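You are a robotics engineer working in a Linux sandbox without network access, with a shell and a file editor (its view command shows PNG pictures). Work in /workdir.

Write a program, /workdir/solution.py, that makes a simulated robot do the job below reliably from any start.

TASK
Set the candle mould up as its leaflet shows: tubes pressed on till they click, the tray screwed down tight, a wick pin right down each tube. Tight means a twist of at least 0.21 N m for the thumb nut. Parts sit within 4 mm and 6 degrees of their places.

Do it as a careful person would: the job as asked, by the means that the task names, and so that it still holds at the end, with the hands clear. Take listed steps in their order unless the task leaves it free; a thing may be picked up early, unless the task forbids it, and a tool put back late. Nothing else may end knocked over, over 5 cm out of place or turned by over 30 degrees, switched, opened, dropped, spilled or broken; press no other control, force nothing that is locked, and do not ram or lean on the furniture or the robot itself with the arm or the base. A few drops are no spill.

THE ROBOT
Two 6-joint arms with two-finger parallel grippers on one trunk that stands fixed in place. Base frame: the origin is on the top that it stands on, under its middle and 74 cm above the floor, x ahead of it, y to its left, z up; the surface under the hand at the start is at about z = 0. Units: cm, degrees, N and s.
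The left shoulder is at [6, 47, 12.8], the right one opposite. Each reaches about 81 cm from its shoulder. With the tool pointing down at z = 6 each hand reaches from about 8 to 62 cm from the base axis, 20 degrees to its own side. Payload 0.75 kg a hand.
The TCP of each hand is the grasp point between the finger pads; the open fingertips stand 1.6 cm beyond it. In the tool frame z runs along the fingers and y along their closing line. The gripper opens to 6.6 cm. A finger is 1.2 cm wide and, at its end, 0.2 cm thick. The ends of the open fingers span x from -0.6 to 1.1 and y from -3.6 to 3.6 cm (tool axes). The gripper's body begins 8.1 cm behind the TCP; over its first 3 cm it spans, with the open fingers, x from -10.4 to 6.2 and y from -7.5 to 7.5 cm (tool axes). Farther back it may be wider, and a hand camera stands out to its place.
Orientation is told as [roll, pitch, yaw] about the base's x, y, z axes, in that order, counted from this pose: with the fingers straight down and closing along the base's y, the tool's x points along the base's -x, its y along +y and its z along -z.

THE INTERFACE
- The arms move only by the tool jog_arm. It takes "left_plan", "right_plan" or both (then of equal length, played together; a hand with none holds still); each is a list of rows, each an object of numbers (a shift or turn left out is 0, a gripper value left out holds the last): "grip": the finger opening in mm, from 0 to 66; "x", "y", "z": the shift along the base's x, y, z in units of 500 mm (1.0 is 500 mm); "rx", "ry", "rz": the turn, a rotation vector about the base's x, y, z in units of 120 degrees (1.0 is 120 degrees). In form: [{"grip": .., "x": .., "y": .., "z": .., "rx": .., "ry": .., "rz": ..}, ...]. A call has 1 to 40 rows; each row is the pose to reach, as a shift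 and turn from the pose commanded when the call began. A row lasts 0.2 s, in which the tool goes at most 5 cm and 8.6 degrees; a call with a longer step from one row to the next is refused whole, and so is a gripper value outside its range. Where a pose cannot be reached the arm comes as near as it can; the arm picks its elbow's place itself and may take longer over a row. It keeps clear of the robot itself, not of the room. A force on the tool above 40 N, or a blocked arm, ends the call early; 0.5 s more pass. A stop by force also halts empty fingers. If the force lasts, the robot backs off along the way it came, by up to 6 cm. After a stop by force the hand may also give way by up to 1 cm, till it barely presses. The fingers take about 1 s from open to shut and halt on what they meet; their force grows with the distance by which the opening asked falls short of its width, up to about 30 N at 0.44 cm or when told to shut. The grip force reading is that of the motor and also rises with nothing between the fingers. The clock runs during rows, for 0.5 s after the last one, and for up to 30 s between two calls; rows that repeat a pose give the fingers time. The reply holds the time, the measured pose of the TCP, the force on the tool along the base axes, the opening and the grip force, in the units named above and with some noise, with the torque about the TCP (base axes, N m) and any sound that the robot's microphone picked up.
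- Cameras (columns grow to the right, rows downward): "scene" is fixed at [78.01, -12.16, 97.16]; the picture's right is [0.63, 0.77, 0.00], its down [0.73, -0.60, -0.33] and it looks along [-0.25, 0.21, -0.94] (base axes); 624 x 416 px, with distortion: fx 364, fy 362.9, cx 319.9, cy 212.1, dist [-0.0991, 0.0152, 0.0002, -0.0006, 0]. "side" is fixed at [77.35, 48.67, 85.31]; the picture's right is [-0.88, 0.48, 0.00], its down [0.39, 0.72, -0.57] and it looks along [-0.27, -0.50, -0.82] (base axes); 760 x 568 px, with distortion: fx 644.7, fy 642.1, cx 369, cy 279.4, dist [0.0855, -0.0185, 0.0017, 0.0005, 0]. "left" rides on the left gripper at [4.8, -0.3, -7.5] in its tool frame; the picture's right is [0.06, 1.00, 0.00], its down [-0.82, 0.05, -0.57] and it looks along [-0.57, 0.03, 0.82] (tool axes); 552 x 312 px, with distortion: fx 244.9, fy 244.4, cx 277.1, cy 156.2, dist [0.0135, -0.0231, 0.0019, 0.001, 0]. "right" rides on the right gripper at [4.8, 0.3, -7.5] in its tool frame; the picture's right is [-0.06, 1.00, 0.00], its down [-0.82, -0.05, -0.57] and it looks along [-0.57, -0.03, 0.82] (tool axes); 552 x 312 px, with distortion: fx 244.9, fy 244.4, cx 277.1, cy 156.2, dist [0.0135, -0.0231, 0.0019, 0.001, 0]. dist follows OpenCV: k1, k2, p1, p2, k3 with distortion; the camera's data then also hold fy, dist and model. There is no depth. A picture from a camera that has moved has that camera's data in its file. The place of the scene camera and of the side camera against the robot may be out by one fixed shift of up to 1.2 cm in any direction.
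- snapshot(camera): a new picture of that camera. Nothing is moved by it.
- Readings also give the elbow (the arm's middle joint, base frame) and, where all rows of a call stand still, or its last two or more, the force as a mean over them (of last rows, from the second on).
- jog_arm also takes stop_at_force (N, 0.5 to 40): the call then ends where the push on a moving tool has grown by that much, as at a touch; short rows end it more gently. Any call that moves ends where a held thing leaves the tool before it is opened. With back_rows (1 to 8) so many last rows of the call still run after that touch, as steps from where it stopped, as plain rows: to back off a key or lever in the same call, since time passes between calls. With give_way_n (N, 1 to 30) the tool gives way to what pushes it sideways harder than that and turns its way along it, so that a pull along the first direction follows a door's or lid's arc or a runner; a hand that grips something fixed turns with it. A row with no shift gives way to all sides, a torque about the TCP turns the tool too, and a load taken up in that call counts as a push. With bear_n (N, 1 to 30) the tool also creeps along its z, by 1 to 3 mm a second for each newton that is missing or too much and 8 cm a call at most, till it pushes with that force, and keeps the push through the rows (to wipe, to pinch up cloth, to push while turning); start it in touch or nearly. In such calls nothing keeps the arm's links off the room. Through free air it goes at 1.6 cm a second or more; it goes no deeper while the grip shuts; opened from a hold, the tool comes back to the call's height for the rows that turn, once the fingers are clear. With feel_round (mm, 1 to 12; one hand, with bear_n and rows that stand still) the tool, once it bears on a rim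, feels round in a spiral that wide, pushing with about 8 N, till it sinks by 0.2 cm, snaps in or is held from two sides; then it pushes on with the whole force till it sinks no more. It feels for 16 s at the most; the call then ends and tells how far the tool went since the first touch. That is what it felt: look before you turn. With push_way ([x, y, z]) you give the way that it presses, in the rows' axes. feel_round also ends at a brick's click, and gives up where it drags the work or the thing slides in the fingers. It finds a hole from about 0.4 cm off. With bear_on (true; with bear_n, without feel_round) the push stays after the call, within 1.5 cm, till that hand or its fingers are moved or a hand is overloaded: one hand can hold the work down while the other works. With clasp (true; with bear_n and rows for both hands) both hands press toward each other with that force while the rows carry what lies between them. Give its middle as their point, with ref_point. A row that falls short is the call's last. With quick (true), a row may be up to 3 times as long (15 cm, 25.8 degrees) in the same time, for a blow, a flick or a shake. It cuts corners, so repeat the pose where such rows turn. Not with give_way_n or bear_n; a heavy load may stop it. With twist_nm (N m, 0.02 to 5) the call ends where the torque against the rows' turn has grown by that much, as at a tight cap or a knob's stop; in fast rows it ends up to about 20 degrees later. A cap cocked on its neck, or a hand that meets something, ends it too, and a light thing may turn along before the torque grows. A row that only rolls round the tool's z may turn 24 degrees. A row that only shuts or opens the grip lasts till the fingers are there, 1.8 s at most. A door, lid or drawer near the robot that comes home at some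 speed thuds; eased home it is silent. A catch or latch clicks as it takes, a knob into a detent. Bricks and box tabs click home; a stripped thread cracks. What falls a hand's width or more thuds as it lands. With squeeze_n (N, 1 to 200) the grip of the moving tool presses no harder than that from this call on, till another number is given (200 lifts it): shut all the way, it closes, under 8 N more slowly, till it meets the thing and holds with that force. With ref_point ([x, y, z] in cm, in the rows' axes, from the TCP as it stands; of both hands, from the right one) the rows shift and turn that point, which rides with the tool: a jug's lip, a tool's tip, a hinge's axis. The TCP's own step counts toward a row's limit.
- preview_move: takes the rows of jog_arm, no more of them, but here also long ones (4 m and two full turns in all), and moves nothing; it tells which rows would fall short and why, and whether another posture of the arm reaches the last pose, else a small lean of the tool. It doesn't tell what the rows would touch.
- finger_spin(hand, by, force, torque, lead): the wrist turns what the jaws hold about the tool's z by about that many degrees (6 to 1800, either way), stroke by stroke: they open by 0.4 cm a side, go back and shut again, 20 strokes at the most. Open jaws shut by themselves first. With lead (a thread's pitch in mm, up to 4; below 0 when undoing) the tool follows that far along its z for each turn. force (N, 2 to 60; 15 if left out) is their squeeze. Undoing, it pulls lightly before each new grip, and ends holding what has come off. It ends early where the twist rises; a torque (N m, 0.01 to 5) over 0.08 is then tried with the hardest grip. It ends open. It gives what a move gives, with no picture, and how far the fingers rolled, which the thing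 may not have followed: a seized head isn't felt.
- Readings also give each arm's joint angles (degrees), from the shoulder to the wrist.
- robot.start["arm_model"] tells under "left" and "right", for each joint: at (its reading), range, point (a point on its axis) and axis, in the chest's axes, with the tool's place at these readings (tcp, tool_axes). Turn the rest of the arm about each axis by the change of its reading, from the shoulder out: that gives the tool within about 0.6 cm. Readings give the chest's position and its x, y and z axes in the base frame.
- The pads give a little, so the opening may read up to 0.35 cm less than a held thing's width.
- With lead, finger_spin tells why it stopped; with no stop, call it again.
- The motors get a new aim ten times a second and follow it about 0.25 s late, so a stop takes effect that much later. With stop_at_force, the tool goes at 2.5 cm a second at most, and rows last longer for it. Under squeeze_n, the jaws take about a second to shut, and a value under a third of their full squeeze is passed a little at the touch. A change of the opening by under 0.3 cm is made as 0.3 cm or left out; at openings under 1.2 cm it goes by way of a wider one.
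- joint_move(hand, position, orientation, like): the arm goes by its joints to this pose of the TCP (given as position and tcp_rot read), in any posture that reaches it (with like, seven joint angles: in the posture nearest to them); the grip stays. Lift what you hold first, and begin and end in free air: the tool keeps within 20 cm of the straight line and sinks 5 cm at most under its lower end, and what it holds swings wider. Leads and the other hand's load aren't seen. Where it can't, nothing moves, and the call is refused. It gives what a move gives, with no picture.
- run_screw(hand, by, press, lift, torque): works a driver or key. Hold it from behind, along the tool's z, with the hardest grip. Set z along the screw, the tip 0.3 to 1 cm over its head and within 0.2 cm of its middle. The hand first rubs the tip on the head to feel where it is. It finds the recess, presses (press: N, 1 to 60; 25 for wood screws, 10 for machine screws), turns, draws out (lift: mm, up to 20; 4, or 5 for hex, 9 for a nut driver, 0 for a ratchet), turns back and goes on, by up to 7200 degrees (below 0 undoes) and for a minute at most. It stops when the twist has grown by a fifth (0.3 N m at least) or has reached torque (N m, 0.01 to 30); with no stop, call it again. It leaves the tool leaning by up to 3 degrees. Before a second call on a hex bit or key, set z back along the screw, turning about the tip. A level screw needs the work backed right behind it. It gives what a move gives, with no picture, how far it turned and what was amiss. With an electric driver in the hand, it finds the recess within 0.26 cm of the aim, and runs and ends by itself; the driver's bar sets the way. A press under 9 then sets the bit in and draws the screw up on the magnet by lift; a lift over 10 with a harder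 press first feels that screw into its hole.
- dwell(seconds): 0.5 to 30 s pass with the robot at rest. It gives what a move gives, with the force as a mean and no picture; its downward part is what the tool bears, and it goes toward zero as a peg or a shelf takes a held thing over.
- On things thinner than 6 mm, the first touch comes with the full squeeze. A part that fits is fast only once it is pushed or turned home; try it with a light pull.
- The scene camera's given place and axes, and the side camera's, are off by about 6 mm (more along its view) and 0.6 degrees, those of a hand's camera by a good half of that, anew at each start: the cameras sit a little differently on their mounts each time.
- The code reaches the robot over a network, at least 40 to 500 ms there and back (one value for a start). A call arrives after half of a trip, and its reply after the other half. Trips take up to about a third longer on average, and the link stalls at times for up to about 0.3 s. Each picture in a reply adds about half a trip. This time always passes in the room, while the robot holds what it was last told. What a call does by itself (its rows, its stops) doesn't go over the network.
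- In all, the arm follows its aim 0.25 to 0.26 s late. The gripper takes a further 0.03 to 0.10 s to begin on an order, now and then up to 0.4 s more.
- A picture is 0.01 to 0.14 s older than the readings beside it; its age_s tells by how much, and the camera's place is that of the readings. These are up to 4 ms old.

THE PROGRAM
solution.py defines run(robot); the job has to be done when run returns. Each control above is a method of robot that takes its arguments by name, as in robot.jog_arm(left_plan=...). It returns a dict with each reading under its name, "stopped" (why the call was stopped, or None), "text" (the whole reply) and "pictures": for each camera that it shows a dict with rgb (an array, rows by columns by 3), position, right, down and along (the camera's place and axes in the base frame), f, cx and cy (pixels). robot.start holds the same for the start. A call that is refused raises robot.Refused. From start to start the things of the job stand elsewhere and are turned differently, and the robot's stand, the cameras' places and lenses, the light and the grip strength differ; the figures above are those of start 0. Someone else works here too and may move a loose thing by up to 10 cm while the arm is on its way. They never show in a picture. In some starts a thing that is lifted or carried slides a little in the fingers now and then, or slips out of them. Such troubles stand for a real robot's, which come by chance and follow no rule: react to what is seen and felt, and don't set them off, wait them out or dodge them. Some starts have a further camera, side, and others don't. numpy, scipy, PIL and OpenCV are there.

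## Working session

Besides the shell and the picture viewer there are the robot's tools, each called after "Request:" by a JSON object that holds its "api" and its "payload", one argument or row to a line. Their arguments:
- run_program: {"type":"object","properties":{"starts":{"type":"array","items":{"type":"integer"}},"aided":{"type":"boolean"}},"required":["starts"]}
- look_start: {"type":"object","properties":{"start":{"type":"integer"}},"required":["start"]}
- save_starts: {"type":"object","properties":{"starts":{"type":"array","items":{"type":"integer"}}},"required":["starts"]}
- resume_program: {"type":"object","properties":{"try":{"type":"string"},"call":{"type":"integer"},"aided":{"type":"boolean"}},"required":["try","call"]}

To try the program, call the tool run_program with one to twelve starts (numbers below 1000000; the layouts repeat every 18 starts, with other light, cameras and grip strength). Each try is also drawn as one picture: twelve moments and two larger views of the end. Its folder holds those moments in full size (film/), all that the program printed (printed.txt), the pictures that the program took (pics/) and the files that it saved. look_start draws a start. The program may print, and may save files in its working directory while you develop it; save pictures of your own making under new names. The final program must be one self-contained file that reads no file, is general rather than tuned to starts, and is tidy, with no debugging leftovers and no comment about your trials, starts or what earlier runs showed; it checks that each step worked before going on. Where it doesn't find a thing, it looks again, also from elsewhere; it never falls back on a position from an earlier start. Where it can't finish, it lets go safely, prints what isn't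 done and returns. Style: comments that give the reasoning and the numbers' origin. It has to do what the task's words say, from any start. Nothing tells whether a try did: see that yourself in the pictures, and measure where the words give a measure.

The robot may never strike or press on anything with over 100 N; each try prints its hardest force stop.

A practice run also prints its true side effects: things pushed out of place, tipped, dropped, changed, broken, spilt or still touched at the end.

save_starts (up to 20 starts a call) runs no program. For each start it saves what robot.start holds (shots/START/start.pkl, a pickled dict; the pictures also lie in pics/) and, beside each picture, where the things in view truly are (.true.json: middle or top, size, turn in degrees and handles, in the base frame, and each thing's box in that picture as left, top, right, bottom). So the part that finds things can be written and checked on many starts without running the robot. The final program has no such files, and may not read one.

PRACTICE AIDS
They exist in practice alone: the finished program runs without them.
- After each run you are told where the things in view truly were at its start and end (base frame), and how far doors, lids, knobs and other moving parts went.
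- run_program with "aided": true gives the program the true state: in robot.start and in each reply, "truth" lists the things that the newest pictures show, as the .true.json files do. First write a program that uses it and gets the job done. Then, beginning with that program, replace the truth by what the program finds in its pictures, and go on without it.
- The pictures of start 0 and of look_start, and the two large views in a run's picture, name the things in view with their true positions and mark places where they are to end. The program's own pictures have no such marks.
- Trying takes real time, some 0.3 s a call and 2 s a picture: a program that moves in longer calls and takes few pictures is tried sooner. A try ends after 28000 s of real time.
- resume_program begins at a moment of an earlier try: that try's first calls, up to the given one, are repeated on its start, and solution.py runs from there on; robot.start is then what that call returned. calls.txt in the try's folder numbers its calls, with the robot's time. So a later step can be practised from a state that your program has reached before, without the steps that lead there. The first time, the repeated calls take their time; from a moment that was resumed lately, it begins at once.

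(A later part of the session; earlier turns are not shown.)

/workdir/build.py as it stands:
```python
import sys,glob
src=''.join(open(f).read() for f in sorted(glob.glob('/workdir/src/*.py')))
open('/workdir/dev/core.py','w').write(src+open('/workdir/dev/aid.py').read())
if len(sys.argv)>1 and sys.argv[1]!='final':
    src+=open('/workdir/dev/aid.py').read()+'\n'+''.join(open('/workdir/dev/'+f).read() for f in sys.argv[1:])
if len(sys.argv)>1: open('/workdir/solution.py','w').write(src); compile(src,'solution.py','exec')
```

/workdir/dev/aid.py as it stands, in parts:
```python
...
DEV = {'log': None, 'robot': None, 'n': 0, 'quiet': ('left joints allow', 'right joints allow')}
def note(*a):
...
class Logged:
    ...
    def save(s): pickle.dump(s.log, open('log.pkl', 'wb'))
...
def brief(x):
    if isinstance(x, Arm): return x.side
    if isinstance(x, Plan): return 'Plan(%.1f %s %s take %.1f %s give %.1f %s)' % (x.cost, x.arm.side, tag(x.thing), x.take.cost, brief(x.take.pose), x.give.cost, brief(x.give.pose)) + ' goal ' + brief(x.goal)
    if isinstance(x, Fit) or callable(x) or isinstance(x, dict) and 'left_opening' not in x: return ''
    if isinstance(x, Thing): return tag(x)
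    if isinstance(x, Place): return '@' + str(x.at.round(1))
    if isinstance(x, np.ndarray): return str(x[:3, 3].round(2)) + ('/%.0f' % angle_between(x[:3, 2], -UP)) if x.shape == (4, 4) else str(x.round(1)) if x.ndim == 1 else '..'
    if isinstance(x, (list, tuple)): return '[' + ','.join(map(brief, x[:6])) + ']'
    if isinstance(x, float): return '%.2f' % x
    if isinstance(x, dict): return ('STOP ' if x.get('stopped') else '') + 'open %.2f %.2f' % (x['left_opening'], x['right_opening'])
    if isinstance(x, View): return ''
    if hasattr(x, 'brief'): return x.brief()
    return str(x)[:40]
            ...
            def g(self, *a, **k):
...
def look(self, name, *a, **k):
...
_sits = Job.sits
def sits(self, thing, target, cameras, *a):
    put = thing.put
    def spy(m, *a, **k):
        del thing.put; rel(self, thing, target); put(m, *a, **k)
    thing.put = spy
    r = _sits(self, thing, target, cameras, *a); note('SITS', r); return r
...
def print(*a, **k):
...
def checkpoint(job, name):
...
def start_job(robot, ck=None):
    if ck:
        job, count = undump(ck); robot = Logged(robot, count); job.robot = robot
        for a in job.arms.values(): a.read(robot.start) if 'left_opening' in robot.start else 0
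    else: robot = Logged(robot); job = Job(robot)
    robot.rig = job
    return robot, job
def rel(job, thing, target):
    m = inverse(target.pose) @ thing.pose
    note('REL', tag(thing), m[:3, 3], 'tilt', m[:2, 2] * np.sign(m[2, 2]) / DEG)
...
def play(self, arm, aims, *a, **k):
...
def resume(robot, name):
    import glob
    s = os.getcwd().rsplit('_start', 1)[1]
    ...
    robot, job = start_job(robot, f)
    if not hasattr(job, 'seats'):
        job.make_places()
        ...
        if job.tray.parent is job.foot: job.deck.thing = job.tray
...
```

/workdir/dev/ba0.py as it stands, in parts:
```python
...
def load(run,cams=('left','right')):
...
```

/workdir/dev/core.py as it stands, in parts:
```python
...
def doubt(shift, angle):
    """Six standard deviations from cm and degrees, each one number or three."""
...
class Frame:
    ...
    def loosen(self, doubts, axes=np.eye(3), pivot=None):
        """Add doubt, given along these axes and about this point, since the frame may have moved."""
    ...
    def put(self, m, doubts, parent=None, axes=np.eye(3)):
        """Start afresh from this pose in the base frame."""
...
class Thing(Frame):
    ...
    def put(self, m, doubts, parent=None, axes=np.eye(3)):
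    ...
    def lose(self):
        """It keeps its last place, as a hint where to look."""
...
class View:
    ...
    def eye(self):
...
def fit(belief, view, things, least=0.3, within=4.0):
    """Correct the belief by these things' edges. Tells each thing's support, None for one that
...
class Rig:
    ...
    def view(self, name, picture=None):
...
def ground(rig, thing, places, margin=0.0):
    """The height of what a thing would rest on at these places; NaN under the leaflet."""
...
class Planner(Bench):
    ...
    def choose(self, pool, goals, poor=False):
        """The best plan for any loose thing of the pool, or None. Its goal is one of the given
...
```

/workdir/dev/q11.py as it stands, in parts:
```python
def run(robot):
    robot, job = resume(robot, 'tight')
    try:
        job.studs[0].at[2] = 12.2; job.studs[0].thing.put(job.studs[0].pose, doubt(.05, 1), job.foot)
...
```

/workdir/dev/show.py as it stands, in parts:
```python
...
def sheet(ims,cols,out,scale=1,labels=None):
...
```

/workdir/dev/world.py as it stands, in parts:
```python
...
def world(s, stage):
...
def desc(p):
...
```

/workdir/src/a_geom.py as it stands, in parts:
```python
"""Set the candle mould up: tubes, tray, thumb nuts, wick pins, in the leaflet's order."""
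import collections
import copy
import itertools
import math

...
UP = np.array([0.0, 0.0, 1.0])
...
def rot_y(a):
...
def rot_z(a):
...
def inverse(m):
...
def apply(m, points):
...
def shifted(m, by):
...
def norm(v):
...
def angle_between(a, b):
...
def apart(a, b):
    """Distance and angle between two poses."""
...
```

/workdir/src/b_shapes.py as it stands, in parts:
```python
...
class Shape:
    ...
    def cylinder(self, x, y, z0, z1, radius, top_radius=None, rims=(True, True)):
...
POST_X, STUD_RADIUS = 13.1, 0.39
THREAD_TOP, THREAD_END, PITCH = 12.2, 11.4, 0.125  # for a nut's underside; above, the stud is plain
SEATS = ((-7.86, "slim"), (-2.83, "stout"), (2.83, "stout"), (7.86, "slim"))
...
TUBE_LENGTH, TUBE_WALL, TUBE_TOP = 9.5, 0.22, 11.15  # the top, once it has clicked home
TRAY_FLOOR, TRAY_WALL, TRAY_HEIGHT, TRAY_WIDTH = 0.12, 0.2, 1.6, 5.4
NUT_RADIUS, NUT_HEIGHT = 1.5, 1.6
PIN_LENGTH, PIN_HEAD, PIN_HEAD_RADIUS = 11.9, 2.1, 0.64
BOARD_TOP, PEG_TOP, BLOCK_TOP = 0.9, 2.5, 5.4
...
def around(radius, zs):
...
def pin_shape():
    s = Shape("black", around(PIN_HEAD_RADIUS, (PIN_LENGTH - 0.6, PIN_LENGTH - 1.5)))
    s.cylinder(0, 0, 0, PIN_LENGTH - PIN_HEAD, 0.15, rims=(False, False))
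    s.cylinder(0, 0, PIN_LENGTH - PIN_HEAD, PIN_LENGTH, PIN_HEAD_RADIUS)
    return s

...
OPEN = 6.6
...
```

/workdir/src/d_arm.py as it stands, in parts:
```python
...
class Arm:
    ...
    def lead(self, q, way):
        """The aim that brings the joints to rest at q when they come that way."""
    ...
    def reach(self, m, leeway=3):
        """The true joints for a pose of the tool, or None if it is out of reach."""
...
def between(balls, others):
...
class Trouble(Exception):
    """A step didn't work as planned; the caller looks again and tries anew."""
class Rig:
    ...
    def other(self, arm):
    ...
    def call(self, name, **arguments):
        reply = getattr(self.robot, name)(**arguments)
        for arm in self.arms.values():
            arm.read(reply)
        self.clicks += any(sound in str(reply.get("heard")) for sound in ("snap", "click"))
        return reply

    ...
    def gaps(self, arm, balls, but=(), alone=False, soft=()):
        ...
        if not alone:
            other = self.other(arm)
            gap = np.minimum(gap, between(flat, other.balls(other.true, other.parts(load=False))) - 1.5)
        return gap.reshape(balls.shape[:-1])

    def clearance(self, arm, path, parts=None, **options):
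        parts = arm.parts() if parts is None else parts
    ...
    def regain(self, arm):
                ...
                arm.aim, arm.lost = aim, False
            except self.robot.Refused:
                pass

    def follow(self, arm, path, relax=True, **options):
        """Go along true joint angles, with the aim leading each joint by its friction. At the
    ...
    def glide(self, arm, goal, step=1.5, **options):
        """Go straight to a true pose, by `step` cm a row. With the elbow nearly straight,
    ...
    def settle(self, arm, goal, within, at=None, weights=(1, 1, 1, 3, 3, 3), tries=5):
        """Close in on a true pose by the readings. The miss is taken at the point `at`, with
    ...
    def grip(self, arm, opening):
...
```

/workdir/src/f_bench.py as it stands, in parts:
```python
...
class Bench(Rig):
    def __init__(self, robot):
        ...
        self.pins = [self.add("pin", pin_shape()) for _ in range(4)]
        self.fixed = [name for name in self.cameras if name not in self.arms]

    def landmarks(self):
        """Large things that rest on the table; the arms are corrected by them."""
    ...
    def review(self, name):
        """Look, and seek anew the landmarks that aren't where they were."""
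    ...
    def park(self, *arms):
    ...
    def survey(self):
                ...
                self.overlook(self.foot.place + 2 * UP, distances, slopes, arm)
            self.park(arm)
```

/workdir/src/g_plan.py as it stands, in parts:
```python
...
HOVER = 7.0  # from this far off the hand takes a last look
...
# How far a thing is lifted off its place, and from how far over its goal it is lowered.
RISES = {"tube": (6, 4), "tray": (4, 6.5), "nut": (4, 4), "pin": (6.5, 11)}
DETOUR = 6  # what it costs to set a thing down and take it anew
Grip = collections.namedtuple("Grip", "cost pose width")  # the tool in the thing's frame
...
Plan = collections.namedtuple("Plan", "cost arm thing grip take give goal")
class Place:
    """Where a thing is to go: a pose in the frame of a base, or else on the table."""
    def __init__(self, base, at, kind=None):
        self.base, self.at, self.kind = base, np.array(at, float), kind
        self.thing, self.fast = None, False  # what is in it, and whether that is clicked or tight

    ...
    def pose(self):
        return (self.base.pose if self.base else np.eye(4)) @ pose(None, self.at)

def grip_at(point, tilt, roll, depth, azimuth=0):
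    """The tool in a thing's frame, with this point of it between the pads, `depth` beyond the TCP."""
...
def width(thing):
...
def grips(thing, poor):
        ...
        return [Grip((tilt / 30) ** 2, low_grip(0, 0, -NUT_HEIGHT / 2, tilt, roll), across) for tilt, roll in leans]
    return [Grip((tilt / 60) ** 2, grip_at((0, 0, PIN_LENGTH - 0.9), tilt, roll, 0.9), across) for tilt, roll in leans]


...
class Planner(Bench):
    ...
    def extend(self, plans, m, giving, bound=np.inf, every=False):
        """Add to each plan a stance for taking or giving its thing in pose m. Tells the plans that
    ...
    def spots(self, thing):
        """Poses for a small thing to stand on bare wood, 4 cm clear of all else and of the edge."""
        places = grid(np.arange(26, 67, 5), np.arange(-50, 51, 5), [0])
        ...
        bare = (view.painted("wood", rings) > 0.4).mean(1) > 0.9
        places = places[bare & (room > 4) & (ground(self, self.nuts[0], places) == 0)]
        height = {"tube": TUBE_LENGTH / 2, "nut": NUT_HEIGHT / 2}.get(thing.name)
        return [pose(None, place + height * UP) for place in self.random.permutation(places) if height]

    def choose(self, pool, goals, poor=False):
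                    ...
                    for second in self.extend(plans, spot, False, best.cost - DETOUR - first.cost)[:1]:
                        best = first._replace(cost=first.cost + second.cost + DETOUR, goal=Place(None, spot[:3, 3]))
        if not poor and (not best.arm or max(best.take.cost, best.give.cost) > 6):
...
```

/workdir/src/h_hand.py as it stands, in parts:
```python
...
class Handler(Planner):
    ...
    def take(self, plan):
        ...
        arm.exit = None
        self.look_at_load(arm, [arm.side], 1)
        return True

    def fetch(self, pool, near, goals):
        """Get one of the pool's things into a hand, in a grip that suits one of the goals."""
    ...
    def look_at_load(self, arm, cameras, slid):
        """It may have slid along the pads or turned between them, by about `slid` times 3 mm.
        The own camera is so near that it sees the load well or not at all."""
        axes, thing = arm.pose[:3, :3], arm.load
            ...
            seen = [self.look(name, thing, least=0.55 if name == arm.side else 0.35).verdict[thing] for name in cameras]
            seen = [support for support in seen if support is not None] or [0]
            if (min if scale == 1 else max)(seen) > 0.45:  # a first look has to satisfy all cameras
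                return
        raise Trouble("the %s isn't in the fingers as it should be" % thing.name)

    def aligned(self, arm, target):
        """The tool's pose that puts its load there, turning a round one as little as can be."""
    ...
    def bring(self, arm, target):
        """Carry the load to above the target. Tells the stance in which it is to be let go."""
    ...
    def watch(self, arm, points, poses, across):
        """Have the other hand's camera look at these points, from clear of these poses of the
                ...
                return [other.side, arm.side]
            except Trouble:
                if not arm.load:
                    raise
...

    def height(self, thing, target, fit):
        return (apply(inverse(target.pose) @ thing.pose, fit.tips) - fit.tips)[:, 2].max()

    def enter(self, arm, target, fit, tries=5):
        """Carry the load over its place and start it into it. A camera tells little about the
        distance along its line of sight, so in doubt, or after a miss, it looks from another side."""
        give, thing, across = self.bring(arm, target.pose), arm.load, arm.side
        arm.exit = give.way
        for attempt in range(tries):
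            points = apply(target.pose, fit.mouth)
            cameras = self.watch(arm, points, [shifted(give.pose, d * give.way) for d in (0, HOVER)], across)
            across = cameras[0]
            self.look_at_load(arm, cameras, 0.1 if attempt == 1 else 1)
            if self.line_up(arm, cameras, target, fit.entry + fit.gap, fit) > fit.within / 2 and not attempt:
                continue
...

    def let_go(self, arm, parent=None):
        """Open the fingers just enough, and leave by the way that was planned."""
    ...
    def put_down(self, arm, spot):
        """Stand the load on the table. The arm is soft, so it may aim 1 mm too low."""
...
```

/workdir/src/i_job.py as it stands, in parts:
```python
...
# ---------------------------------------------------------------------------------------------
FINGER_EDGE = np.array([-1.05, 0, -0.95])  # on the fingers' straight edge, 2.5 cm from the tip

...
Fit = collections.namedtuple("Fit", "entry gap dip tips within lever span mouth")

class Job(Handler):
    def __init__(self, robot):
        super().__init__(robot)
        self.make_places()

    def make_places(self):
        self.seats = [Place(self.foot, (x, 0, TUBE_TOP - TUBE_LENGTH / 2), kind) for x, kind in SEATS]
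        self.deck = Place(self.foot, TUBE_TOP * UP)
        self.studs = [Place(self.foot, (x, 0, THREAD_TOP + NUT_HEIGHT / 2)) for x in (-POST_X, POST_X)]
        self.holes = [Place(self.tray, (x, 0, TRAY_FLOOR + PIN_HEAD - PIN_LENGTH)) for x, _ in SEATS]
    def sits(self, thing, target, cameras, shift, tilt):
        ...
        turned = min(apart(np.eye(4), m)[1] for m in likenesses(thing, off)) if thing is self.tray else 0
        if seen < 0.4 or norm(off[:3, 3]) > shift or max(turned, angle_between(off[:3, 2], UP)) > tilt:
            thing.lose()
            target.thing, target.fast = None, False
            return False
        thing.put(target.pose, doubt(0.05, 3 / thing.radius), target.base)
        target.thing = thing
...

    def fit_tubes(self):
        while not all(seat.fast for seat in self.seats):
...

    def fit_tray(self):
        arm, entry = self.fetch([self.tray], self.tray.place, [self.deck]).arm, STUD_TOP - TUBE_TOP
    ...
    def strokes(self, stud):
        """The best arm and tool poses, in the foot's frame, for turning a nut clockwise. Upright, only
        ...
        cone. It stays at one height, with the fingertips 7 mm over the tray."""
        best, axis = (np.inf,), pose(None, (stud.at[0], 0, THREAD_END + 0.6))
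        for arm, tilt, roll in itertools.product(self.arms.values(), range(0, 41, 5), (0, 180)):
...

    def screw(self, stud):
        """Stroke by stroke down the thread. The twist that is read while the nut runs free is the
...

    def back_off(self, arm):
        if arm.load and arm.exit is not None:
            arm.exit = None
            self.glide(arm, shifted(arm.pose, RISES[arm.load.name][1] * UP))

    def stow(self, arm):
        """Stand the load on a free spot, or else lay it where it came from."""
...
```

View /workdir/view/a.png

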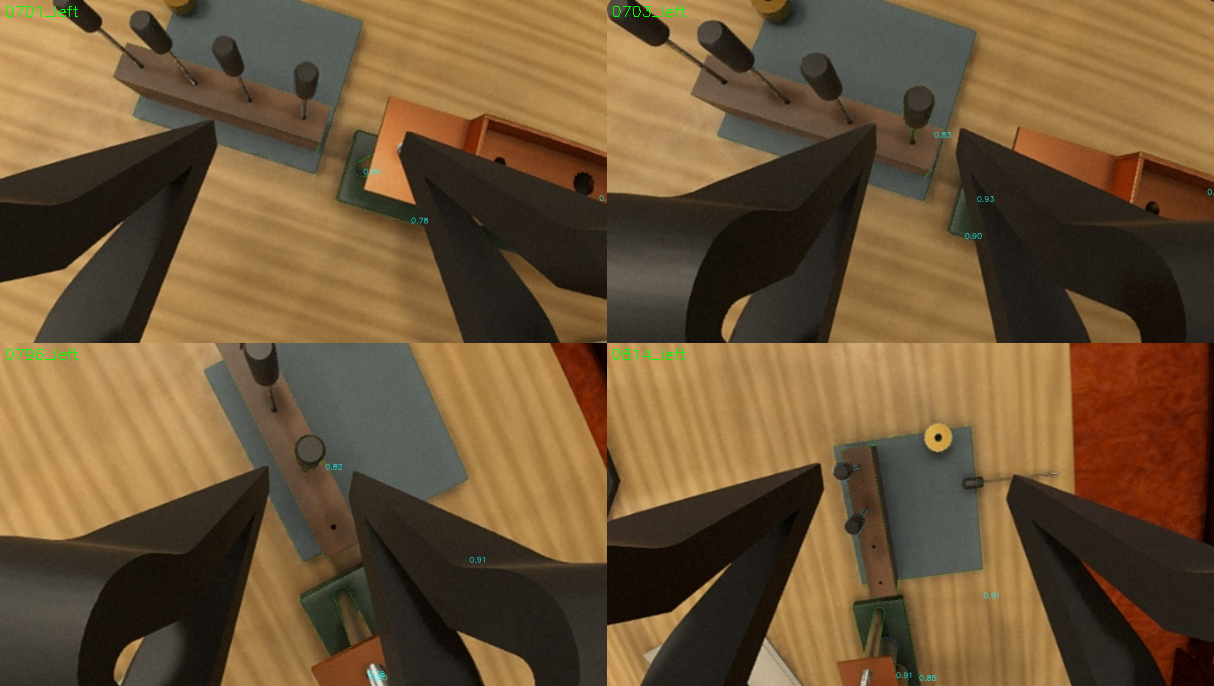

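```bash
cd /workdir; python3 - <<'E'
import cv2,sys,json,glob
sys.path.insert(0,'dev')
from show import sheet
P='runs/036_start14/pics/'
a=cv2.imread(P+'768_left.png')[5:105,60:220]
b=cv2.imread('runs/036_start14/o/0703_left.jpg')[130:290,500:640]
c=cv2.imread(P+'880_left.png')[100:150,310:420]
sheet([cv2.resize(a,None,fx=4,fy=4,interpolation=cv2.INTER_CUBIC),cv2.resize(b,None,fx=2.5,fy=2.5),cv2.resize(c,None,fx=5,fy=5,interpolation=cv2.INTER_CUBIC)],3,'view/a.png',.8)
E
ls dev | tr '\n' ' '
```

```text
005_start0.pkl 005_start11.pkl 007_start13.cal 008_start0.cal 008_start7.cal aid.py ba0.py core.py crop.py fingers.pkl g.sh p1.py p2.py p3.py p4.py probe_core.py q1.py q10.py q11.py q2.py q3.py q4.py q5.py q6.py q7.py q8.py q9.py show.py t1.py t10.py t11.py t12.py t13.py t14.py t15.py t16.py t17.py t18.py t19.py t2.py t20.py t21.py t22.py t23.py t24.py t25.py t26.py t27.py t28.py t29.py t3.py t30.py t31.py t32.py t33.py t34.py t35.py t4.py t5.py t6.py t7.py t8.py t9.py top.py vis0.py world.py 
```

View /workdir/view/a.png

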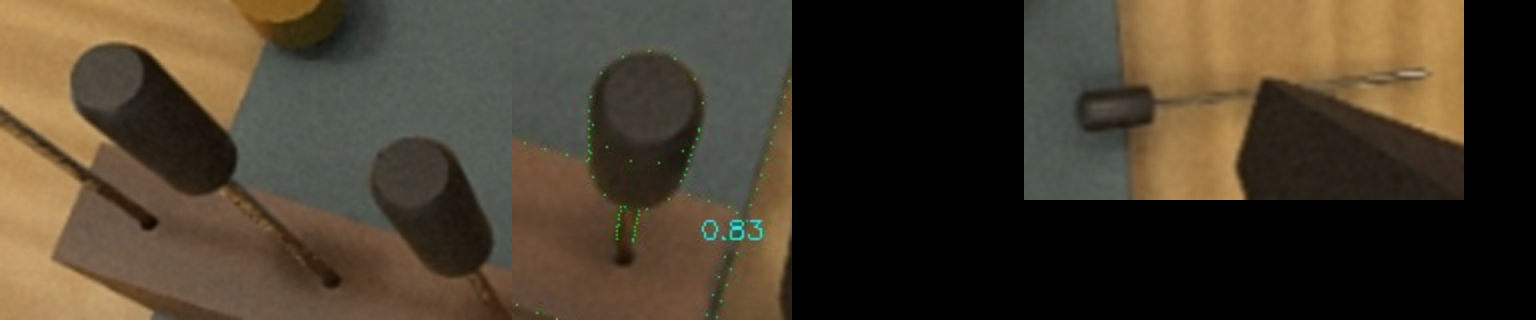

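```bash
cd /workdir; ls runs/021_start14/o | head -40 | tr '\n' ' '; grep -n "watch" runs/021_start14/notes.txt | head -3; ls runs/021_start14/pics | grep -v json | head -40 | tr '\n' ' '
```

```text
0005_scene.jpg 0006_side.jpg 0007_scene.jpg 0008_side.jpg 0010_left.jpg 0012_left.jpg 0017_right.jpg 0019_right.jpg 0022_scene.jpg 0023_side.jpg 0025_right.jpg 0027_right.jpg 0029_right.jpg 0037_right.jpg 0040_right.jpg 0049_left.jpg 0051_left.jpg 0056_left.jpg 0062_right.jpg 0063_right.jpg 0064_left.jpg 0067_right.jpg 0068_left.jpg 0070_right.jpg 0071_left.jpg 0081_right.jpg 0082_left.jpg 0088_left.jpg 0089_left.jpg 0100_scene.jpg 0101_side.jpg 0103_right.jpg 0105_right.jpg 0107_right.jpg 0116_right.jpg 0121_right.jpg 0130_left.jpg 0132_left.jpg 0141_left.jpg 0144_left.jpg 60:  59 > watch left .. [[43.44 -1.23  9.22]/25,[40.88  0.27 15.56]/25] left
138: 143 > watch left .. [[43.52 13.96  9.31]/25,[40.93 12.47 15.64]/25] left
198: 194 > watch right .. [[43.79  3.03  9.09]/45,[43.71 -1.92 14.04]/45] right
000_left.png 000_right.png 000_scene.png 000_side.png 007_scene.png 008_side.png 009_scene.png 010_side.png 012_left.png 015_left.png 022_right.png 025_right.png 029_scene.png 030_side.png 033_right.png 036_right.png 038_right.png 048_right.png 052_right.png 064_left.png 066_left.png 072_left.png 080_right.png 081_right.png 082_left.png 086_right.png 087_left.png 089_right.png 090_left.png 102_right.png 103_left.png 111_left.png 112_left.png 124_scene.png 125_side.png 127_right.png 130_right.png 132_right.png 142_right.png 148_right.png 
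```

```bash
cd /workdir; python3 dev/show.py 2 1.1 runs/021_start14/pics/080_right.png runs/021_start14/pics/025_right.png
```

```text
(no output)
```

View /workdir/view/a.png

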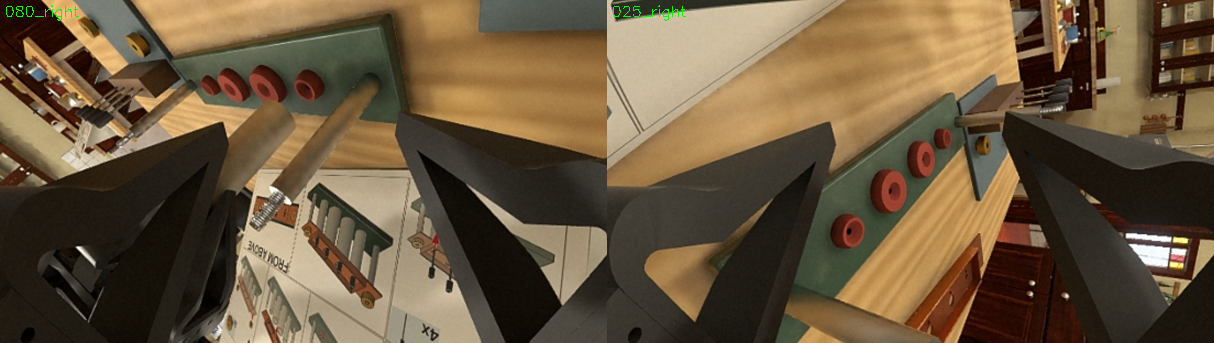

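```bash
cd /workdir; cp -r src /tmp/src_bak1; python3 - <<'E'
import re
def sub(f,a,b,n=1):
    s=open('src/'+f).read(); assert s.count(a)>=1,(f,a); assert n==0 or s.count(a)==n,(f,a,s.count(a)); open('src/'+f,'w').write(s.replace(a,b))
sub('b_shapes.py','PIN_LENGTH, PIN_HEAD, PIN_HEAD_RADIUS = 11.9, 2.1, 0.64','PIN_LENGTH, PIN_HEAD, PIN_HEAD_RADIUS = 11.9, 2.4, 0.64')
sub('b_shapes.py','''    s.cylinder(0, 0, 0, PIN_LENGTH - PIN_HEAD, 0.15, rims=(False, False))
    s.cylinder(0, 0, PIN_LENGTH - PIN_HEAD, PIN_LENGTH, PIN_HEAD_RADIUS)
''','''    neck, chamfer = PIN_LENGTH - PIN_HEAD, 0.22
    s.cylinder(0, 0, 0, neck, 0.14, rims=(False, False))
    s.cylinder(0, 0, neck, PIN_LENGTH, PIN_HEAD_RADIUS - chamfer / 2)
    s.outlined.pop()  # its ends are narrower than its outline
    s.cylinder(0, 0, neck + chamfer, PIN_LENGTH - chamfer, PIN_HEAD_RADIUS)
''')
sub('d_arm.py','''        reply = getattr(self.robot, name)(**arguments)
''','''        try:
            reply = getattr(self.robot, name)(**arguments)
        except self.robot.Refused as refusal:
            raise Trouble("the robot refused a move: %s" % refusal) from refusal
''')
sub('d_arm.py','''            except self.robot.Refused:
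                pass''','''            except Trouble:
                pass''')
sub('f_bench.py','''        other = self.other(arm)
        try:
            if between(''','''        other = self.other(arm)
        if goal is None:
            raise Trouble("out of the %s arm's reach" % arm.side)
        try:
            if between(''')
sub('g_plan.py','''        self.base, self.at, self.kind = base, np.array(at, float), kind
''','''        self.base, self.at, self.kind = base, at, kind
''')
sub('g_plan.py','''        return (self.base.pose if self.base else np.eye(4)) @ pose(None, self.at)''','''        return self.base.pose @ self.at if self.base else self.at''')
sub('g_plan.py','goal=Place(None, spot[:3, 3]))','goal=Place(None, spot))')
sub('g_plan.py','''    return [Grip((tilt / 60) ** 2, grip_at((0, 0, PIN_LENGTH - 0.9), tilt, roll, 0.9), across) for tilt, roll in leans]
''','''    # The own camera sees a pin's tip past its head, and within the picture, only at some tilts.
    # A pin that lies has to be taken with the very fingertips, or they would meet the table.
    holds = [(0.5, 1.3), (0.5, 1.45), (1.0, 1.35)] if poor else [(1.0, 0.9)]
    return [Grip((tilt / 60) ** 2 + 1.5 * (tilt in (20, 30) if roll else tilt > 10),
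                 grip_at((0, 0, PIN_LENGTH - below), tilt, roll, depth), across)
            for tilt, roll in leans + [(80, 180)] * poor for below, depth in holds]
''')
sub('g_plan.py','''"pin": (6.5, 11)}''','''"pin": (10.5, 10.5)}''')
sub('g_plan.py','''        places = places[bare & (room > 4) & (ground(self, self.nuts[0], places) == 0)]
        height = {"tube": TUBE_LENGTH / 2, "nut": NUT_HEIGHT / 2}.get(thing.name)
        return [pose(None, place + height * UP) for place in self.random.permutation(places) if height]
''','''        places = places[bare & (room > 4 + 4 * (thing.name == "pin")) & (ground(self, self.nuts[0], places) == 0)]
        m = {"tube": pose(None, TUBE_LENGTH / 2 * UP), "nut": pose(None, NUT_HEIGHT / 2 * UP),
             "pin": pose(rot_y(90), (-PIN_LENGTH / 2, 0, 1.3))}.get(thing.name)  # the fingers need room under a pin
        return [] if m is None else [pose(rot_z(self.random.uniform(0, 360)), place) @ m
                                     for place in self.random.permutation(places)]
''')
sub('g_plan.py','''Poses for a small thing to stand on bare wood, 4 cm clear''','''Poses for a small thing on bare wood, 4 cm clear''')
sub('h_hand.py','''        The own camera is so near that it sees the load well or not at all."""''','''        The own camera is so near that it sees the load well or not at all, but the fingers can hide
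        a pin from it."""''')
sub('h_hand.py','''            seen = [support for support in seen if support is not None] or [0]
            if (min if scale == 1 else max)(seen) > 0.45:  # a first look has to satisfy all cameras
                return
''','''            seen = [support for support in seen if support is not None]
            if not seen or (min if scale == slid else max)(seen) > 0.45:  # at first, all have to agree
                return
''')
sub('h_hand.py','''        give, thing, across = self.bring(arm, target.pose), arm.load, arm.side
        arm.exit = give.way
        for attempt in range(tries):
            points = apply(target.pose, fit.mouth)
            cameras = self.watch(arm, points, [shifted(give.pose, d * give.way) for d in (0, HOVER)], across)
            across = cameras[0]
            self.look_at_load(arm, cameras, 0.1 if attempt == 1 else 1)
''','''        thing, across, was = arm.load, arm.side, None
        for attempt in range(tries):
            if was is None:
                was, give = target.pose, self.bring(arm, target.pose)
            arm.exit, points = give.way, apply(target.pose, fit.mouth)
            cameras = self.watch(arm, points, [shifted(give.pose, d * give.way) for d in (0, HOVER)], across)
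            across = cameras[0]
            if apart(was, target.pose)[0] > 2:  # someone has moved the mould
                self.back_off(arm)
                was = None
                continue
            self.look_at_load(arm, cameras, 0.1 if attempt == 1 else 1)
''')
sub('h_hand.py','''    def height(self, thing, target, fit):
        return (apply(inverse(target.pose) @ thing.pose, fit.tips) - fit.tips)[:, 2].max()
''','''    def height(self, thing, target, fit):
        """How far its tips are above their places; infinite if they are beside them."""
        tips = apply(inverse(target.pose) @ thing.pose, fit.tips)
        aside = cdist(tips[:, :2], np.array(fit.tips)[:, :2]).min(1).max()
        return (tips - fit.tips)[:, 2].max() if aside < 0.45 else np.inf
''')
sub('h_hand.py','''    def let_go(self, arm, parent=None):''','''    def back_off(self, arm):
        if arm.load and arm.exit is not None:
            arm.exit = None
            self.glide(arm, shifted(arm.pose, RISES[arm.load.name][1] * UP))

    def let_go(self, arm, parent=None):''')
sub('h_hand.py','''        self.look_at_load(arm, [arm.side], 1)
        for height in (0.7, -0.1):''','''        with contextlib.suppress(Trouble):  # even if it isn't seen, it is best let go near the table
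            self.look_at_load(arm, [arm.side], 1)
        for height in (0.7, -0.1):''')
sub('a_geom.py','import collections\n','import collections\nimport contextlib\n')
sub('a_geom.py','import copy\n','import copy\nimport functools\n')

s=open('src/i_job.py').read()
a=s.index('class Job(Handler):'); b=s.index('    def sits(')
s=s[:a]+'''class Job(Handler):
    def __init__(self, robot):
        super().__init__(robot)
        self.seats = [Place(self.foot, pose(None, (x, 0, TUBE_TOP - TUBE_LENGTH / 2)), kind) for x, kind in SEATS]
        self.deck = Place(self.foot, pose(None, TUBE_TOP * UP))
        self.studs = [Place(self.foot, pose(None, (x, 0, THREAD_TOP + NUT_HEIGHT / 2))) for x in (-POST_X, POST_X)]
        self.holes = [Place(self.tray, pose(None, (x, 0, TRAY_FLOOR + PIN_HEAD - PIN_LENGTH))) for x, _ in SEATS]

'''+s[b:]
s=s.replace('''        if seen < 0.4 or norm(off[:3, 3]) > shift or max(turned, angle_between(off[:3, 2], UP)) > tilt:
            thing.lose()
            target.thing, target.fast = None, False
            return False
''','''        if seen < 0.4 or norm(off[:3, 3]) > shift or max(turned, angle_between(off[:3, 2], UP)) > tilt:
            thing.put(thing.pose, doubt(0.2, 2))  # it counts as loose
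            thing.found, target.thing, target.fast = seen > 0.6, None, False
            return False
''')
a=s.index('    def fit_tubes('); b=s.index('    def fit_tray(')
s=s[:a]+s[b:]
s=s.replace('(stud.at[0], 0, THREAD_END + 0.6)','(stud.at[0, 3], 0, THREAD_END + 0.6)')
a=s.index('    def screw(')
s=s[:a]+'''    def stroke(self, arm, poses, stops, grip):
        """Turn through the poses, open, and turn back. Tells the twist that was read at the
        `stops` (numbers of poses); it goes no farther once that has reached the stop's limit."""
        def joints(steps, lead):
            path = [arm.reach(shifted(self.foot.pose @ poses[k], -lead * k / 36 * UP), -4) for k in steps]
            if any(q is None for q in path):
                raise Trouble("the nut is out of reach")
            return path

        self.look(arm.side)
        self.settle(arm, self.foot.pose @ poses[0], 0.15, weights=(1, 1, 0.6, 3, 3, 0.3), tries=2)
        if grip:
            self.grip(arm, 0)
            if abs(arm.opening - arm.width) > 0.4:
                raise Trouble("the fingers closed to %.1f cm on the nut" % arm.opening)
        read, at = {}, 0
        for stop, limit in stops.items():
            if self.follow(arm, joints(range(at + 1, stop + 1), PITCH), relax=False)["stopped"]:
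                raise Trouble("the %s hand was stopped at the nut" % arm.side)
            read[stop], at = arm.torque[2], stop
            if read[stop] > limit:
                break
        self.play(arm, [arm.lead(arm.q, 0)], grip=arm.width + 1)
        if self.follow(arm, joints(range(at - 1, -1, -1), 0))["stopped"]:
            raise Trouble("the %s hand was stopped at the nut" % arm.side)
        return read

    def screw(self, stud):
        """Stroke by stroke down the thread. The twist that is read in an empty stroke is the wrist's
        friction; what comes on top of that is the nut's. Near the end it is read at every pose.
        The pads slip round the nut at about 0.35 N m, which keeps the thread from stripping."""
        (arm, poses), nut = self.strokes(stud), stud.thing
        self.park(self.other(arm))
        self.go(arm, arm.reach(shifted(self.foot.pose @ poses[0], 3.5 * UP), -4), grip=OPEN)
        self.review(arm.side)
        arm.exit, arm.width, last = UP, width(nut), len(poses) - 1
        self.glide(arm, shifted(self.foot.pose @ poses[0], 2.3 * UP), grip=arm.width + 1)
        self.settle(arm, shifted(self.foot.pose @ poses[0], 2.3 * UP), 0.15)
        self.glide(arm, self.foot.pose @ poses[0], step=0.7)
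        idle = self.stroke(arm, poses, dict.fromkeys(range(1, last + 1), np.inf), False)
        peaks, thread = [], (THREAD_TOP - THREAD_END) / PITCH
        for turns in np.arange(0, thread + 3, last / 36):
            near = peaks or turns + last / 36 > thread - 0.7
            read = self.stroke(arm, poses, {k: idle[k] + ENOUGH for k in idle if near or k == last}, True)
            twist = max(read[k] - idle[k] for k in read)
            note('F twist %.2f turns %.2f' % (twist, turns), np.array([read[k] - idle[k] for k in read]), np.array(list(idle.values())) if not turns else '')
            peaks += [twist] * bool(peaks or twist > 0.1)
            if twist > ENOUGH or len(peaks) > 4:
                break
        self.let_go(arm)
        if max(peaks, default=0) < TIGHT:
            raise Trouble("the nut has taken only %.2f N m" % max(peaks, default=twist))
        stud.at = pose(None, (stud.at[0, 3], 0, THREAD_END + NUT_HEIGHT / 2))
        nut.put(stud.pose, doubt((0.05, 0.05, 0.5), 1), self.foot)
        cameras = self.watch(arm, apply(stud.pose, around(NUT_RADIUS, (-0.7, 0.7))), [], arm.side)
        if max(self.look(name, nut).verdict[nut] or 0 for name in cameras) > 0.5 and (
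                nut.place[2] > stud.pose[2, 3] + 0.4):
            raise Trouble("the nut is tight before it is down")
        note('F nut', nut.place - stud.pose[:3, 3])
        nut.put(stud.pose, doubt(0.05, 1), self.foot)
        stud.fast = True

    def fit_pin(self):
        """The pin's round tip finds the hole from 1.5 mm off, and below that the plug's funnel."""
        plan = self.fetch(self.pins, self.pin_board.place, [hole for hole in self.holes if not hole.thing])
        arm, hole, entry = plan.arm, plan.goal, PIN_LENGTH - PIN_HEAD
        cameras = self.enter(arm, hole, Fit(entry, 0.3, 0.9, [np.zeros(3)], 0.07, 1.5, 0.1, around(0.3, (entry, entry + 2))), 8)
        for height in (5, 2, 0.05):
            self.glide(arm, shifted(self.aligned(arm, hole.pose), height * UP), step=0.5)
            if height > 1:
                self.look_at_load(arm, cameras, 0.4)
        self.let_go(arm, self.tray)
        if not self.sits(plan.thing, hole, cameras, 0.35, 6):
            raise Trouble("the pin isn't right down")

    def agenda(self):
        """What isn't done, each with the step that does it, in the leaflet's order."""
        if not self.surveyed:
            yield "the parts aren't found", self.survey
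        for seat in self.seats:
            if seat.thing and not seat.fast:
                yield "a tube hasn't clicked", functools.partial(self.press_flat, seat)
        if not all(seat.thing for seat in self.seats):
            yield "not all tubes are on", self.fit_tube
        if not self.deck.thing:
            yield "the tray isn't on", self.fit_tray
        for stud in self.studs:
            if stud.thing and not stud.fast:
                yield "a nut isn't tight", functools.partial(self.screw, stud)
        if not all(stud.thing for stud in self.studs):
            yield "not both nuts are on", self.fit_nut
        if not all(hole.thing for hole in self.holes):
            yield "not all wick pins are in", self.fit_pin

    def recover(self):
        """Get the hands free and out from among the things; each step is tried for itself."""
        for arm, step in itertools.product(self.arms.values(), (self.back_off, self.stow, self.stow, self.leave)):
            try:
                step(arm)
            except Trouble as trouble:
                print("Trouble:", trouble)

    def stow(self, arm):
        """Set the load down on a free spot, or else lay it where it came from."""
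        thing = arm.load
        if thing:
            held = [Plan(0, arm, thing, Grip(0, inverse(thing.state), arm.width), None, None, None)]
            costs = [(plan.cost + norm(spot[:3, 3] - thing.place) / 20, spot)
                     for spot in self.spots(thing) for plan in self.extend(held, spot, True)]
            self.put_down(arm, min(costs + [(20, arm.origin)], key=lambda option: option[0])[1])

    def leave(self, arm):
        if arm.load or arm.exit is not None:
            arm.exit = UP if arm.exit is None else arm.exit
            self.let_go(arm)

    def work(self):
        """Each step checks its own result. One that fails is taken up anew, from what is seen then."""
        failures = 0
        while failures < PATIENCE:
            _, step = next(self.agenda(), (None, None))
            if not step:
                break
            try:
                step()
                failures = 0
            except Trouble as trouble:
                print("Trouble:", trouble)
                self.recover()
                failures += 1
        for arm in self.arms.values():
            with contextlib.suppress(Trouble):
                self.park(arm)
        return [what for what, _ in self.agenda()]


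def run(robot):
    left = Job(robot).work()
    print("Not done: %s." % "; ".join(left) if left else "The mould is set up.")
'''
s=s.replace('''FINGER_EDGE = ''','''TIGHT, ENOUGH = 0.21, 0.3  # N m: what is asked, and what leaves room for the reading's error
PATIENCE = 6  # failed steps in a row
FINGER_EDGE = ''',1)
open('src/i_job.py','w').write(s)
sub('f_bench.py','''        self.fixed = [name for name in self.cameras if name not in self.arms]
''','''        self.fixed = [name for name in self.cameras if name not in self.arms]
        self.surveyed = False
''')
s=open('src/f_bench.py').read()
s=s.replace('''            self.park(arm)
''','''            self.park(arm)
        self.surveyed = True
''') if s.count('            self.park(arm)\n')==1 else 1/0
open('src/f_bench.py','w').write(s)
# dev aids
s=open('dev/aid.py').read()
s=s.replace("return '@' + str(x.at.round(1))","return '@' + str(x.at[:3, 3].round(1))")
a=s.index('    if not hasattr(job, \'seats\'):'); b=s.index('    return robot, job\n\n_lal')
s=s[:a]+'''    job.surveyed = True
    if not hasattr(job, 'seats'):
        fresh = Job(robot)
        job.seats, job.deck, job.studs, job.holes = fresh.seats, fresh.deck, fresh.studs, fresh.holes
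        for p in job.seats + job.studs + [job.deck]: p.base = job.foot
        for p in job.holes: p.base = job.tray
        for k, t in job.seated.items(): job.seats[k].thing, job.seats[k].fast = t, True
        if job.tray.parent is job.foot: job.deck.thing = job.tray
        for k, t in getattr(job, 'started', {}).items(): job.studs[k].thing = t
    for p in job.pins: p.shape = pin_shape()
'''+s[b:]
s+='''
def full(robot, job=None):
    if job is None: robot, job = start_job(robot)
    agenda, n = job.agenda, [0]
    def spy():
        for what, step in agenda():
            def go(step=step, what=what):
                del job.agenda
                try: n[0] += 1; checkpoint(job, 'c%04d' % robot.count); note('STEP', what)
                finally: job.agenda = spy
                if n[0] > DEV.get('most', 99): raise SystemError('enough')
                r = job.robot; del job.agenda
                try: step()
                finally: job.agenda = spy
            yield what, go
    job.agenda = spy
    try: left = job.work(); print('LEFT', left, 'time %.0f real %.0f' % (robot.time, time.time() - robot.t0))
    except Exception: traceback.print_exc(); note('EXC', traceback.format_exc())
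    finally: robot.save()
'''
open('dev/aid.py','w').write(s)
open('dev/q12.py','w').write('def run(robot):\n    full(robot)\n')
s=open('dev/g.sh').read().replace('choose|','STEP|EXC|choose|'); open('dev/g.sh','w').write(s)
E
python3 build.py q12.py; cat dev/world.py; cat dev/t34.py; cat dev/t35.py
```

```text
from core import *
from t9 import truth_of, R
def world(s, stage):
    r=R(); r.start=pickle.load(open(f'/workdir/shots/{s}/start.pkl','rb')); j=Job(r); T=truth_of(s); d=doubt(.01,.01)
    pins=iter(j.pins); nuts=iter(j.nuts)
    if not any(t['name']=='wick pin board' for t in T):
        P=[t for t in T if t['name']=='wick pin']; c=np.mean([t['centre'] for t in P],0); y=P[0]['yaw']
        T=T+[dict(name='wick pin board',centre=c-rot_z(y)@(0,4.5,0),yaw=y)]
    for t in T:
        n=t['name']; c=np.array(t['centre'],float); flat=pose(rot_z(t['yaw']),(c[0],c[1],0))
        if 'foot' in n: j.foot.put(flat,d)
        elif 'tray' in n: j.tray.put(flat,d)
        elif n=='tube board': j.tube_board.put(flat,d)
        elif n=='wick pin board': j.pin_board.put(flat,d)
        elif 'leaflet' in n: j.leaflet.put((flat@pose(rot_z(180)) if flat[0,1]>0 else flat)@pose(rot_x(-LEAFLET_LEAN),(0,-9.87,0)),d)
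        elif n=='wick pin': next(pins).put(pose(None,c-(0,0,PIN_LENGTH/2)),d)
        elif 'mould tube' in n and stage<0:
            [u for u in j.tubes if u.kind==n.split()[0] and not u.found][0].put(pose(rot_z(t['yaw'])@rot_x(t.get('tilt',0)),c),d)
    for t in T:
        if 'nut' in t['name']:
            c=np.array(t['centre'],float); o=apply(inverse(j.pin_board.pose),c); k=int(abs(o[1])-8>abs(o[0])-9); out=j.pin_board.pose[:3,k]*np.sign(o[k])
            next(nuts).put(pose(rot_z(heading(out))@rot_y(t['tilt']),c),d)
    for k,(x,kind) in enumerate(SEATS if stage>=0 else ()):
        t=[t for t in j.tubes if t.kind==kind and not t.found][0]; t.put(j.foot.pose@seat(k),d,j.foot)
    if stage>0: j.tray.put(j.foot.pose@pose(None,(0,0,TUBE_TOP)),d,j.foot)
    j.view('scene',r.start['pictures']['scene'])
    for a in j.arms.values(): a.q=PARKED.copy()
    return j
def desc(p):
    if not p: return '   none   '
    return '%s %4.1f t%2.0f/%2.0f%s e%2.0f/%2.0f'%(p.arm.side[0],p.cost,angle_between(p.take.pose[:3,2],-UP),angle_between(p.give.pose[:3,2],-UP),'^' if p.give.pose[2,0]>0 else 'v',p.arm.reach(p.take.pose)[2],p.arm.reach(p.give.pose)[2])
from world import *
import core
core.note=lambda *a: None
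for s in range(int(sys.argv[1]),18,2):
    j=world(s,1); t0=time.time(); out=[]
    goals={k:(None,pose(None,(x,0,STUD_TOP+NUT_HEIGHT/2))) for k,x in enumerate((-POST_X,POST_X))}
    for k in goals:
        at=(j.foot.pose@goals[k][1])[:3,3]
        p=j.choose(j.nuts,{k:goals[k]})
        # least tilt for each arm and the span of turn about the stud
        spans=[]
        for a in j.arms.values():
            row=None
            for tilt in (0,10,20,30,40):
                best=0
                for roll in (0,180):
                    g=low_grip(0,0,-NUT_HEIGHT/2,tilt,roll)
                    ok=[]
                    for az in range(0,360,15):
                        m=pose(rot_z(az),at-UP*1.8)@g; q=a.reach(m,5)
                        ok.append(q is not None and q[2]>45 and j.crowding(a,[m],hand_balls(4),[])<20)
                    n=0
                    for v in ok*2:
                        n=n+1 if v else 0; best=max(best,min(n,24))
                if best>=5: row='%s t%d %d'%(a.side[0],tilt,(best-1)*15); break
            spans.append(row)
        out.append('%s %s%s %s'%(at[:2].round(),desc(p),' detour' if p and isinstance(p.goal,np.ndarray) else '',spans))
    print('%2d'%s,' | '.join(out),'%.0fs'%(time.time()-t0),flush=True)
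from world import *
import core
core.note=lambda *a: None
for s in range(int(sys.argv[1]),18,2):
    j=world(s,1); t0=time.time(); out=[]
    for k in (0,1):
        j.nuts[k].put(j.foot.pose@stud(k,THREAD_TOP),doubt(.01,.01),j.foot); j.started[k]=j.nuts[k]
    for k in (0,1):
        try:
            a,P=j.strokes(k); Q=np.array([a.reach(j.foot.pose@m) for m in P])
            out.append('%s t%2.0f span %3d elbow %.0f-%.0f gap %.2f up %s'%(a.side[0],angle_between(P[0][:3,2],-UP),10*len(P)-10,Q[:,2].min(),Q[:,2].max(),j.clearance(a,Q,hand_balls(4),but=[j.nuts[k]],alone=True).min(), a.reach(shifted(j.foot.pose@P[0],3*UP)) is not None))
        except Trouble as e: out.append(str(e))
    print('%2d'%s,' | '.join(out),'%.0fs'%(time.time()-t0),flush=True)
```

```bash
cd /workdir; python3 - <<'E'
def sub(f,a,b,n=1):
    s=open(f).read(); assert s.count(a)==n,(f,a,s.count(a)); open(f,'w').write(s.replace(a,b))
sub('src/i_job.py','''        self.review(arm.side)
        arm.exit, arm.width, last = UP, width(nut), len(poses) - 1
''','''        self.review(arm.side)
        nut.loosen(doubt((0, 0, 0.4), 0))
        support = self.look(arm.side, nut).verdict[nut]
        if support is not None and support < 0.3:
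            nut.lose()
            stud.thing = None
            raise Trouble("the nut is no longer on its stud")
        arm.exit, arm.width, last = UP, width(nut), len(poses) - 1
''')
sub('dev/world.py','t.put(j.foot.pose@seat(k),d,j.foot)','t.put(j.seats[k].pose,d,j.foot)')
sub('dev/world.py','''    j.view('scene\'''','''    if stage>1:
        for n,st in zip(j.nuts,j.studs): n.put(shifted(st.pose,-.8*UP*(stage>2)),d,j.foot); st.thing=n
    j.view('scene\'''')
sub('dev/world.py',"pose(None,c-(0,0,PIN_LENGTH/2)),d)","pose(None,c-(0,0,PIN_LENGTH/2)),d,None)")
E
python3 build.py; cat > dev/t36.py <<'E'
from world import *
import core
core.note=lambda *a: None
what=sys.argv[2]
for s in range(int(sys.argv[1]),18,2):
    t0=time.time(); out=[]
    if 't' in what:
        j=world(s,0); out.append('T '+desc(j.choose([j.tray],[j.deck])))
    if 'n' in what:
        j=world(s,1)
        for st in j.studs:
            p=j.choose(j.nuts,[st]); out.append('N '+desc(p)+(' det' if p and not p.goal.base else ''))
    if 'p' in what:
        j=world(s,3)
        for k in range(4):
            p=j.choose(j.pins,[h for h in j.holes if not h.thing]); out.append('%s'%desc(p)+(' det' if p and not p.goal.base else ''))
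            if not p or not p.goal.base: break
            p.thing.put(p.goal.pose,doubt(.01,.01),j.tray); p.goal.thing=p.thing
    print('%2d'%s,' | '.join(out),'%.0fs'%(time.time()-t0),flush=True)
E
cd dev; (python3 t36.py 0 p > /tmp/a0 2>&1 & python3 t36.py 1 p > /tmp/a1 2>&1; wait); sort -n /tmp/a0 /tmp/a1
```

```text
 0 l  6.1 t40/40^ e105/77 | l  3.2 t40/40^ e126/88 | l  1.5 t40/40^ e116/90 | l  0.5 t10/10^ e94/79 7s
 1 l  5.8 t40/40^ e99/72 | l  3.2 t40/40^ e104/82 | l  1.5 t40/40^ e100/84 | l  1.2 t10/10^ e96/74 6s
 2 l  6.5 t50/50v e112/65 | l  2.8 t40/40^ e109/67 | l  1.5 t40/40^ e118/75 | l  2.2 t40/40^ e107/77 5s
 3 l  1.9 t40/40^ e140/84 | l  2.2 t20/20^ e101/76 | l  0.5 t10/10^ e115/81 | l  0.5 t 0/ 0v e104/82 7s
 4 l  5.7 t40/40^ e116/73 | l  3.5 t40/40^ e105/78 | l  1.6 t40/40^ e98/77 | l  2.2 t20/20^ e92/76 5s
 5 l  4.4 t60/60v e117/64 | l  4.1 t50/50v e104/70 | l  1.5 t40/40^ e112/79 | l  2.4 t30/30^ e86/82 11s
 6 l  3.2 t40/40^ e107/70 | l  2.8 t40/40^ e116/83 | l  1.5 t40/40^ e117/79 | l  0.8 t10/10^ e90/71 4s
 7 l  4.3 t50/50v e101/64 | l  4.2 t40/40^ e115/63 | l  1.7 t40/40^ e102/69 | l  2.6 t40/40^ e109/79 13s
 8 l  4.4 t60/60^ e86/59 | l  2.2 t50/50^ e86/62 | l  4.5 t50/50^ e88/70 | l  4.5 t40/40^ e95/65 12s
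 9 l  3.4 t40/40^ e127/72 | l  3.0 t40/40^ e106/88 | l  1.5 t40/40^ e127/76 | l  1.0 t10/10^ e90/70 5s
10 l  8.0 t50/50v e101/62 | l  3.6 t40/40^ e105/66 | l  1.6 t40/40^ e107/70 | l  2.5 t30/30^ e99/72 4s
11 l  3.1 t40/40^ e117/72 | l  2.7 t30/30^ e104/74 | l  1.5 t40/40^ e122/80 | l  0.7 t10/10^ e82/72 5s
12 l  6.1 t40/40^ e90/60 | l  3.2 t40/40^ e88/71 | l  2.1 t40/40^ e90/77 | l  2.5 t40/40^ e100/79 4s
13 l  4.2 t50/50^ e102/80 | l  3.4 t40/40^ e114/76 | l  1.6 t40/40^ e116/78 | l  1.9 t10/10^ e86/67 14s
14 l  2.5 t40/40^ e121/65 | l  1.4 t40/40^ e99/74 | l  1.4 t40/40^ e121/89 | l  0.5 t10/10^ e97/75 5s
15 l  6.1 t40/40^ e120/73 | l  3.1 t40/40^ e119/88 | l  1.6 t40/40^ e111/101 | l  0.5 t10/10^ e100/85 6s
16 l  6.4 t40/40^ e117/69 | l  3.6 t40/40^ e100/80 | l  1.7 t40/40^ e104/83 | l  2.0 t10/10^ e85/73 6s
17 l  7.2 t60/60v e118/54 | l  5.7 t40/40^ e98/59 | l  1.9 t40/40^ e99/67 | l  2.6 t40/40^ e99/78 15s
```

```bash
cd /workdir; python3 build.py q12.py
```

```text
(no output)
```

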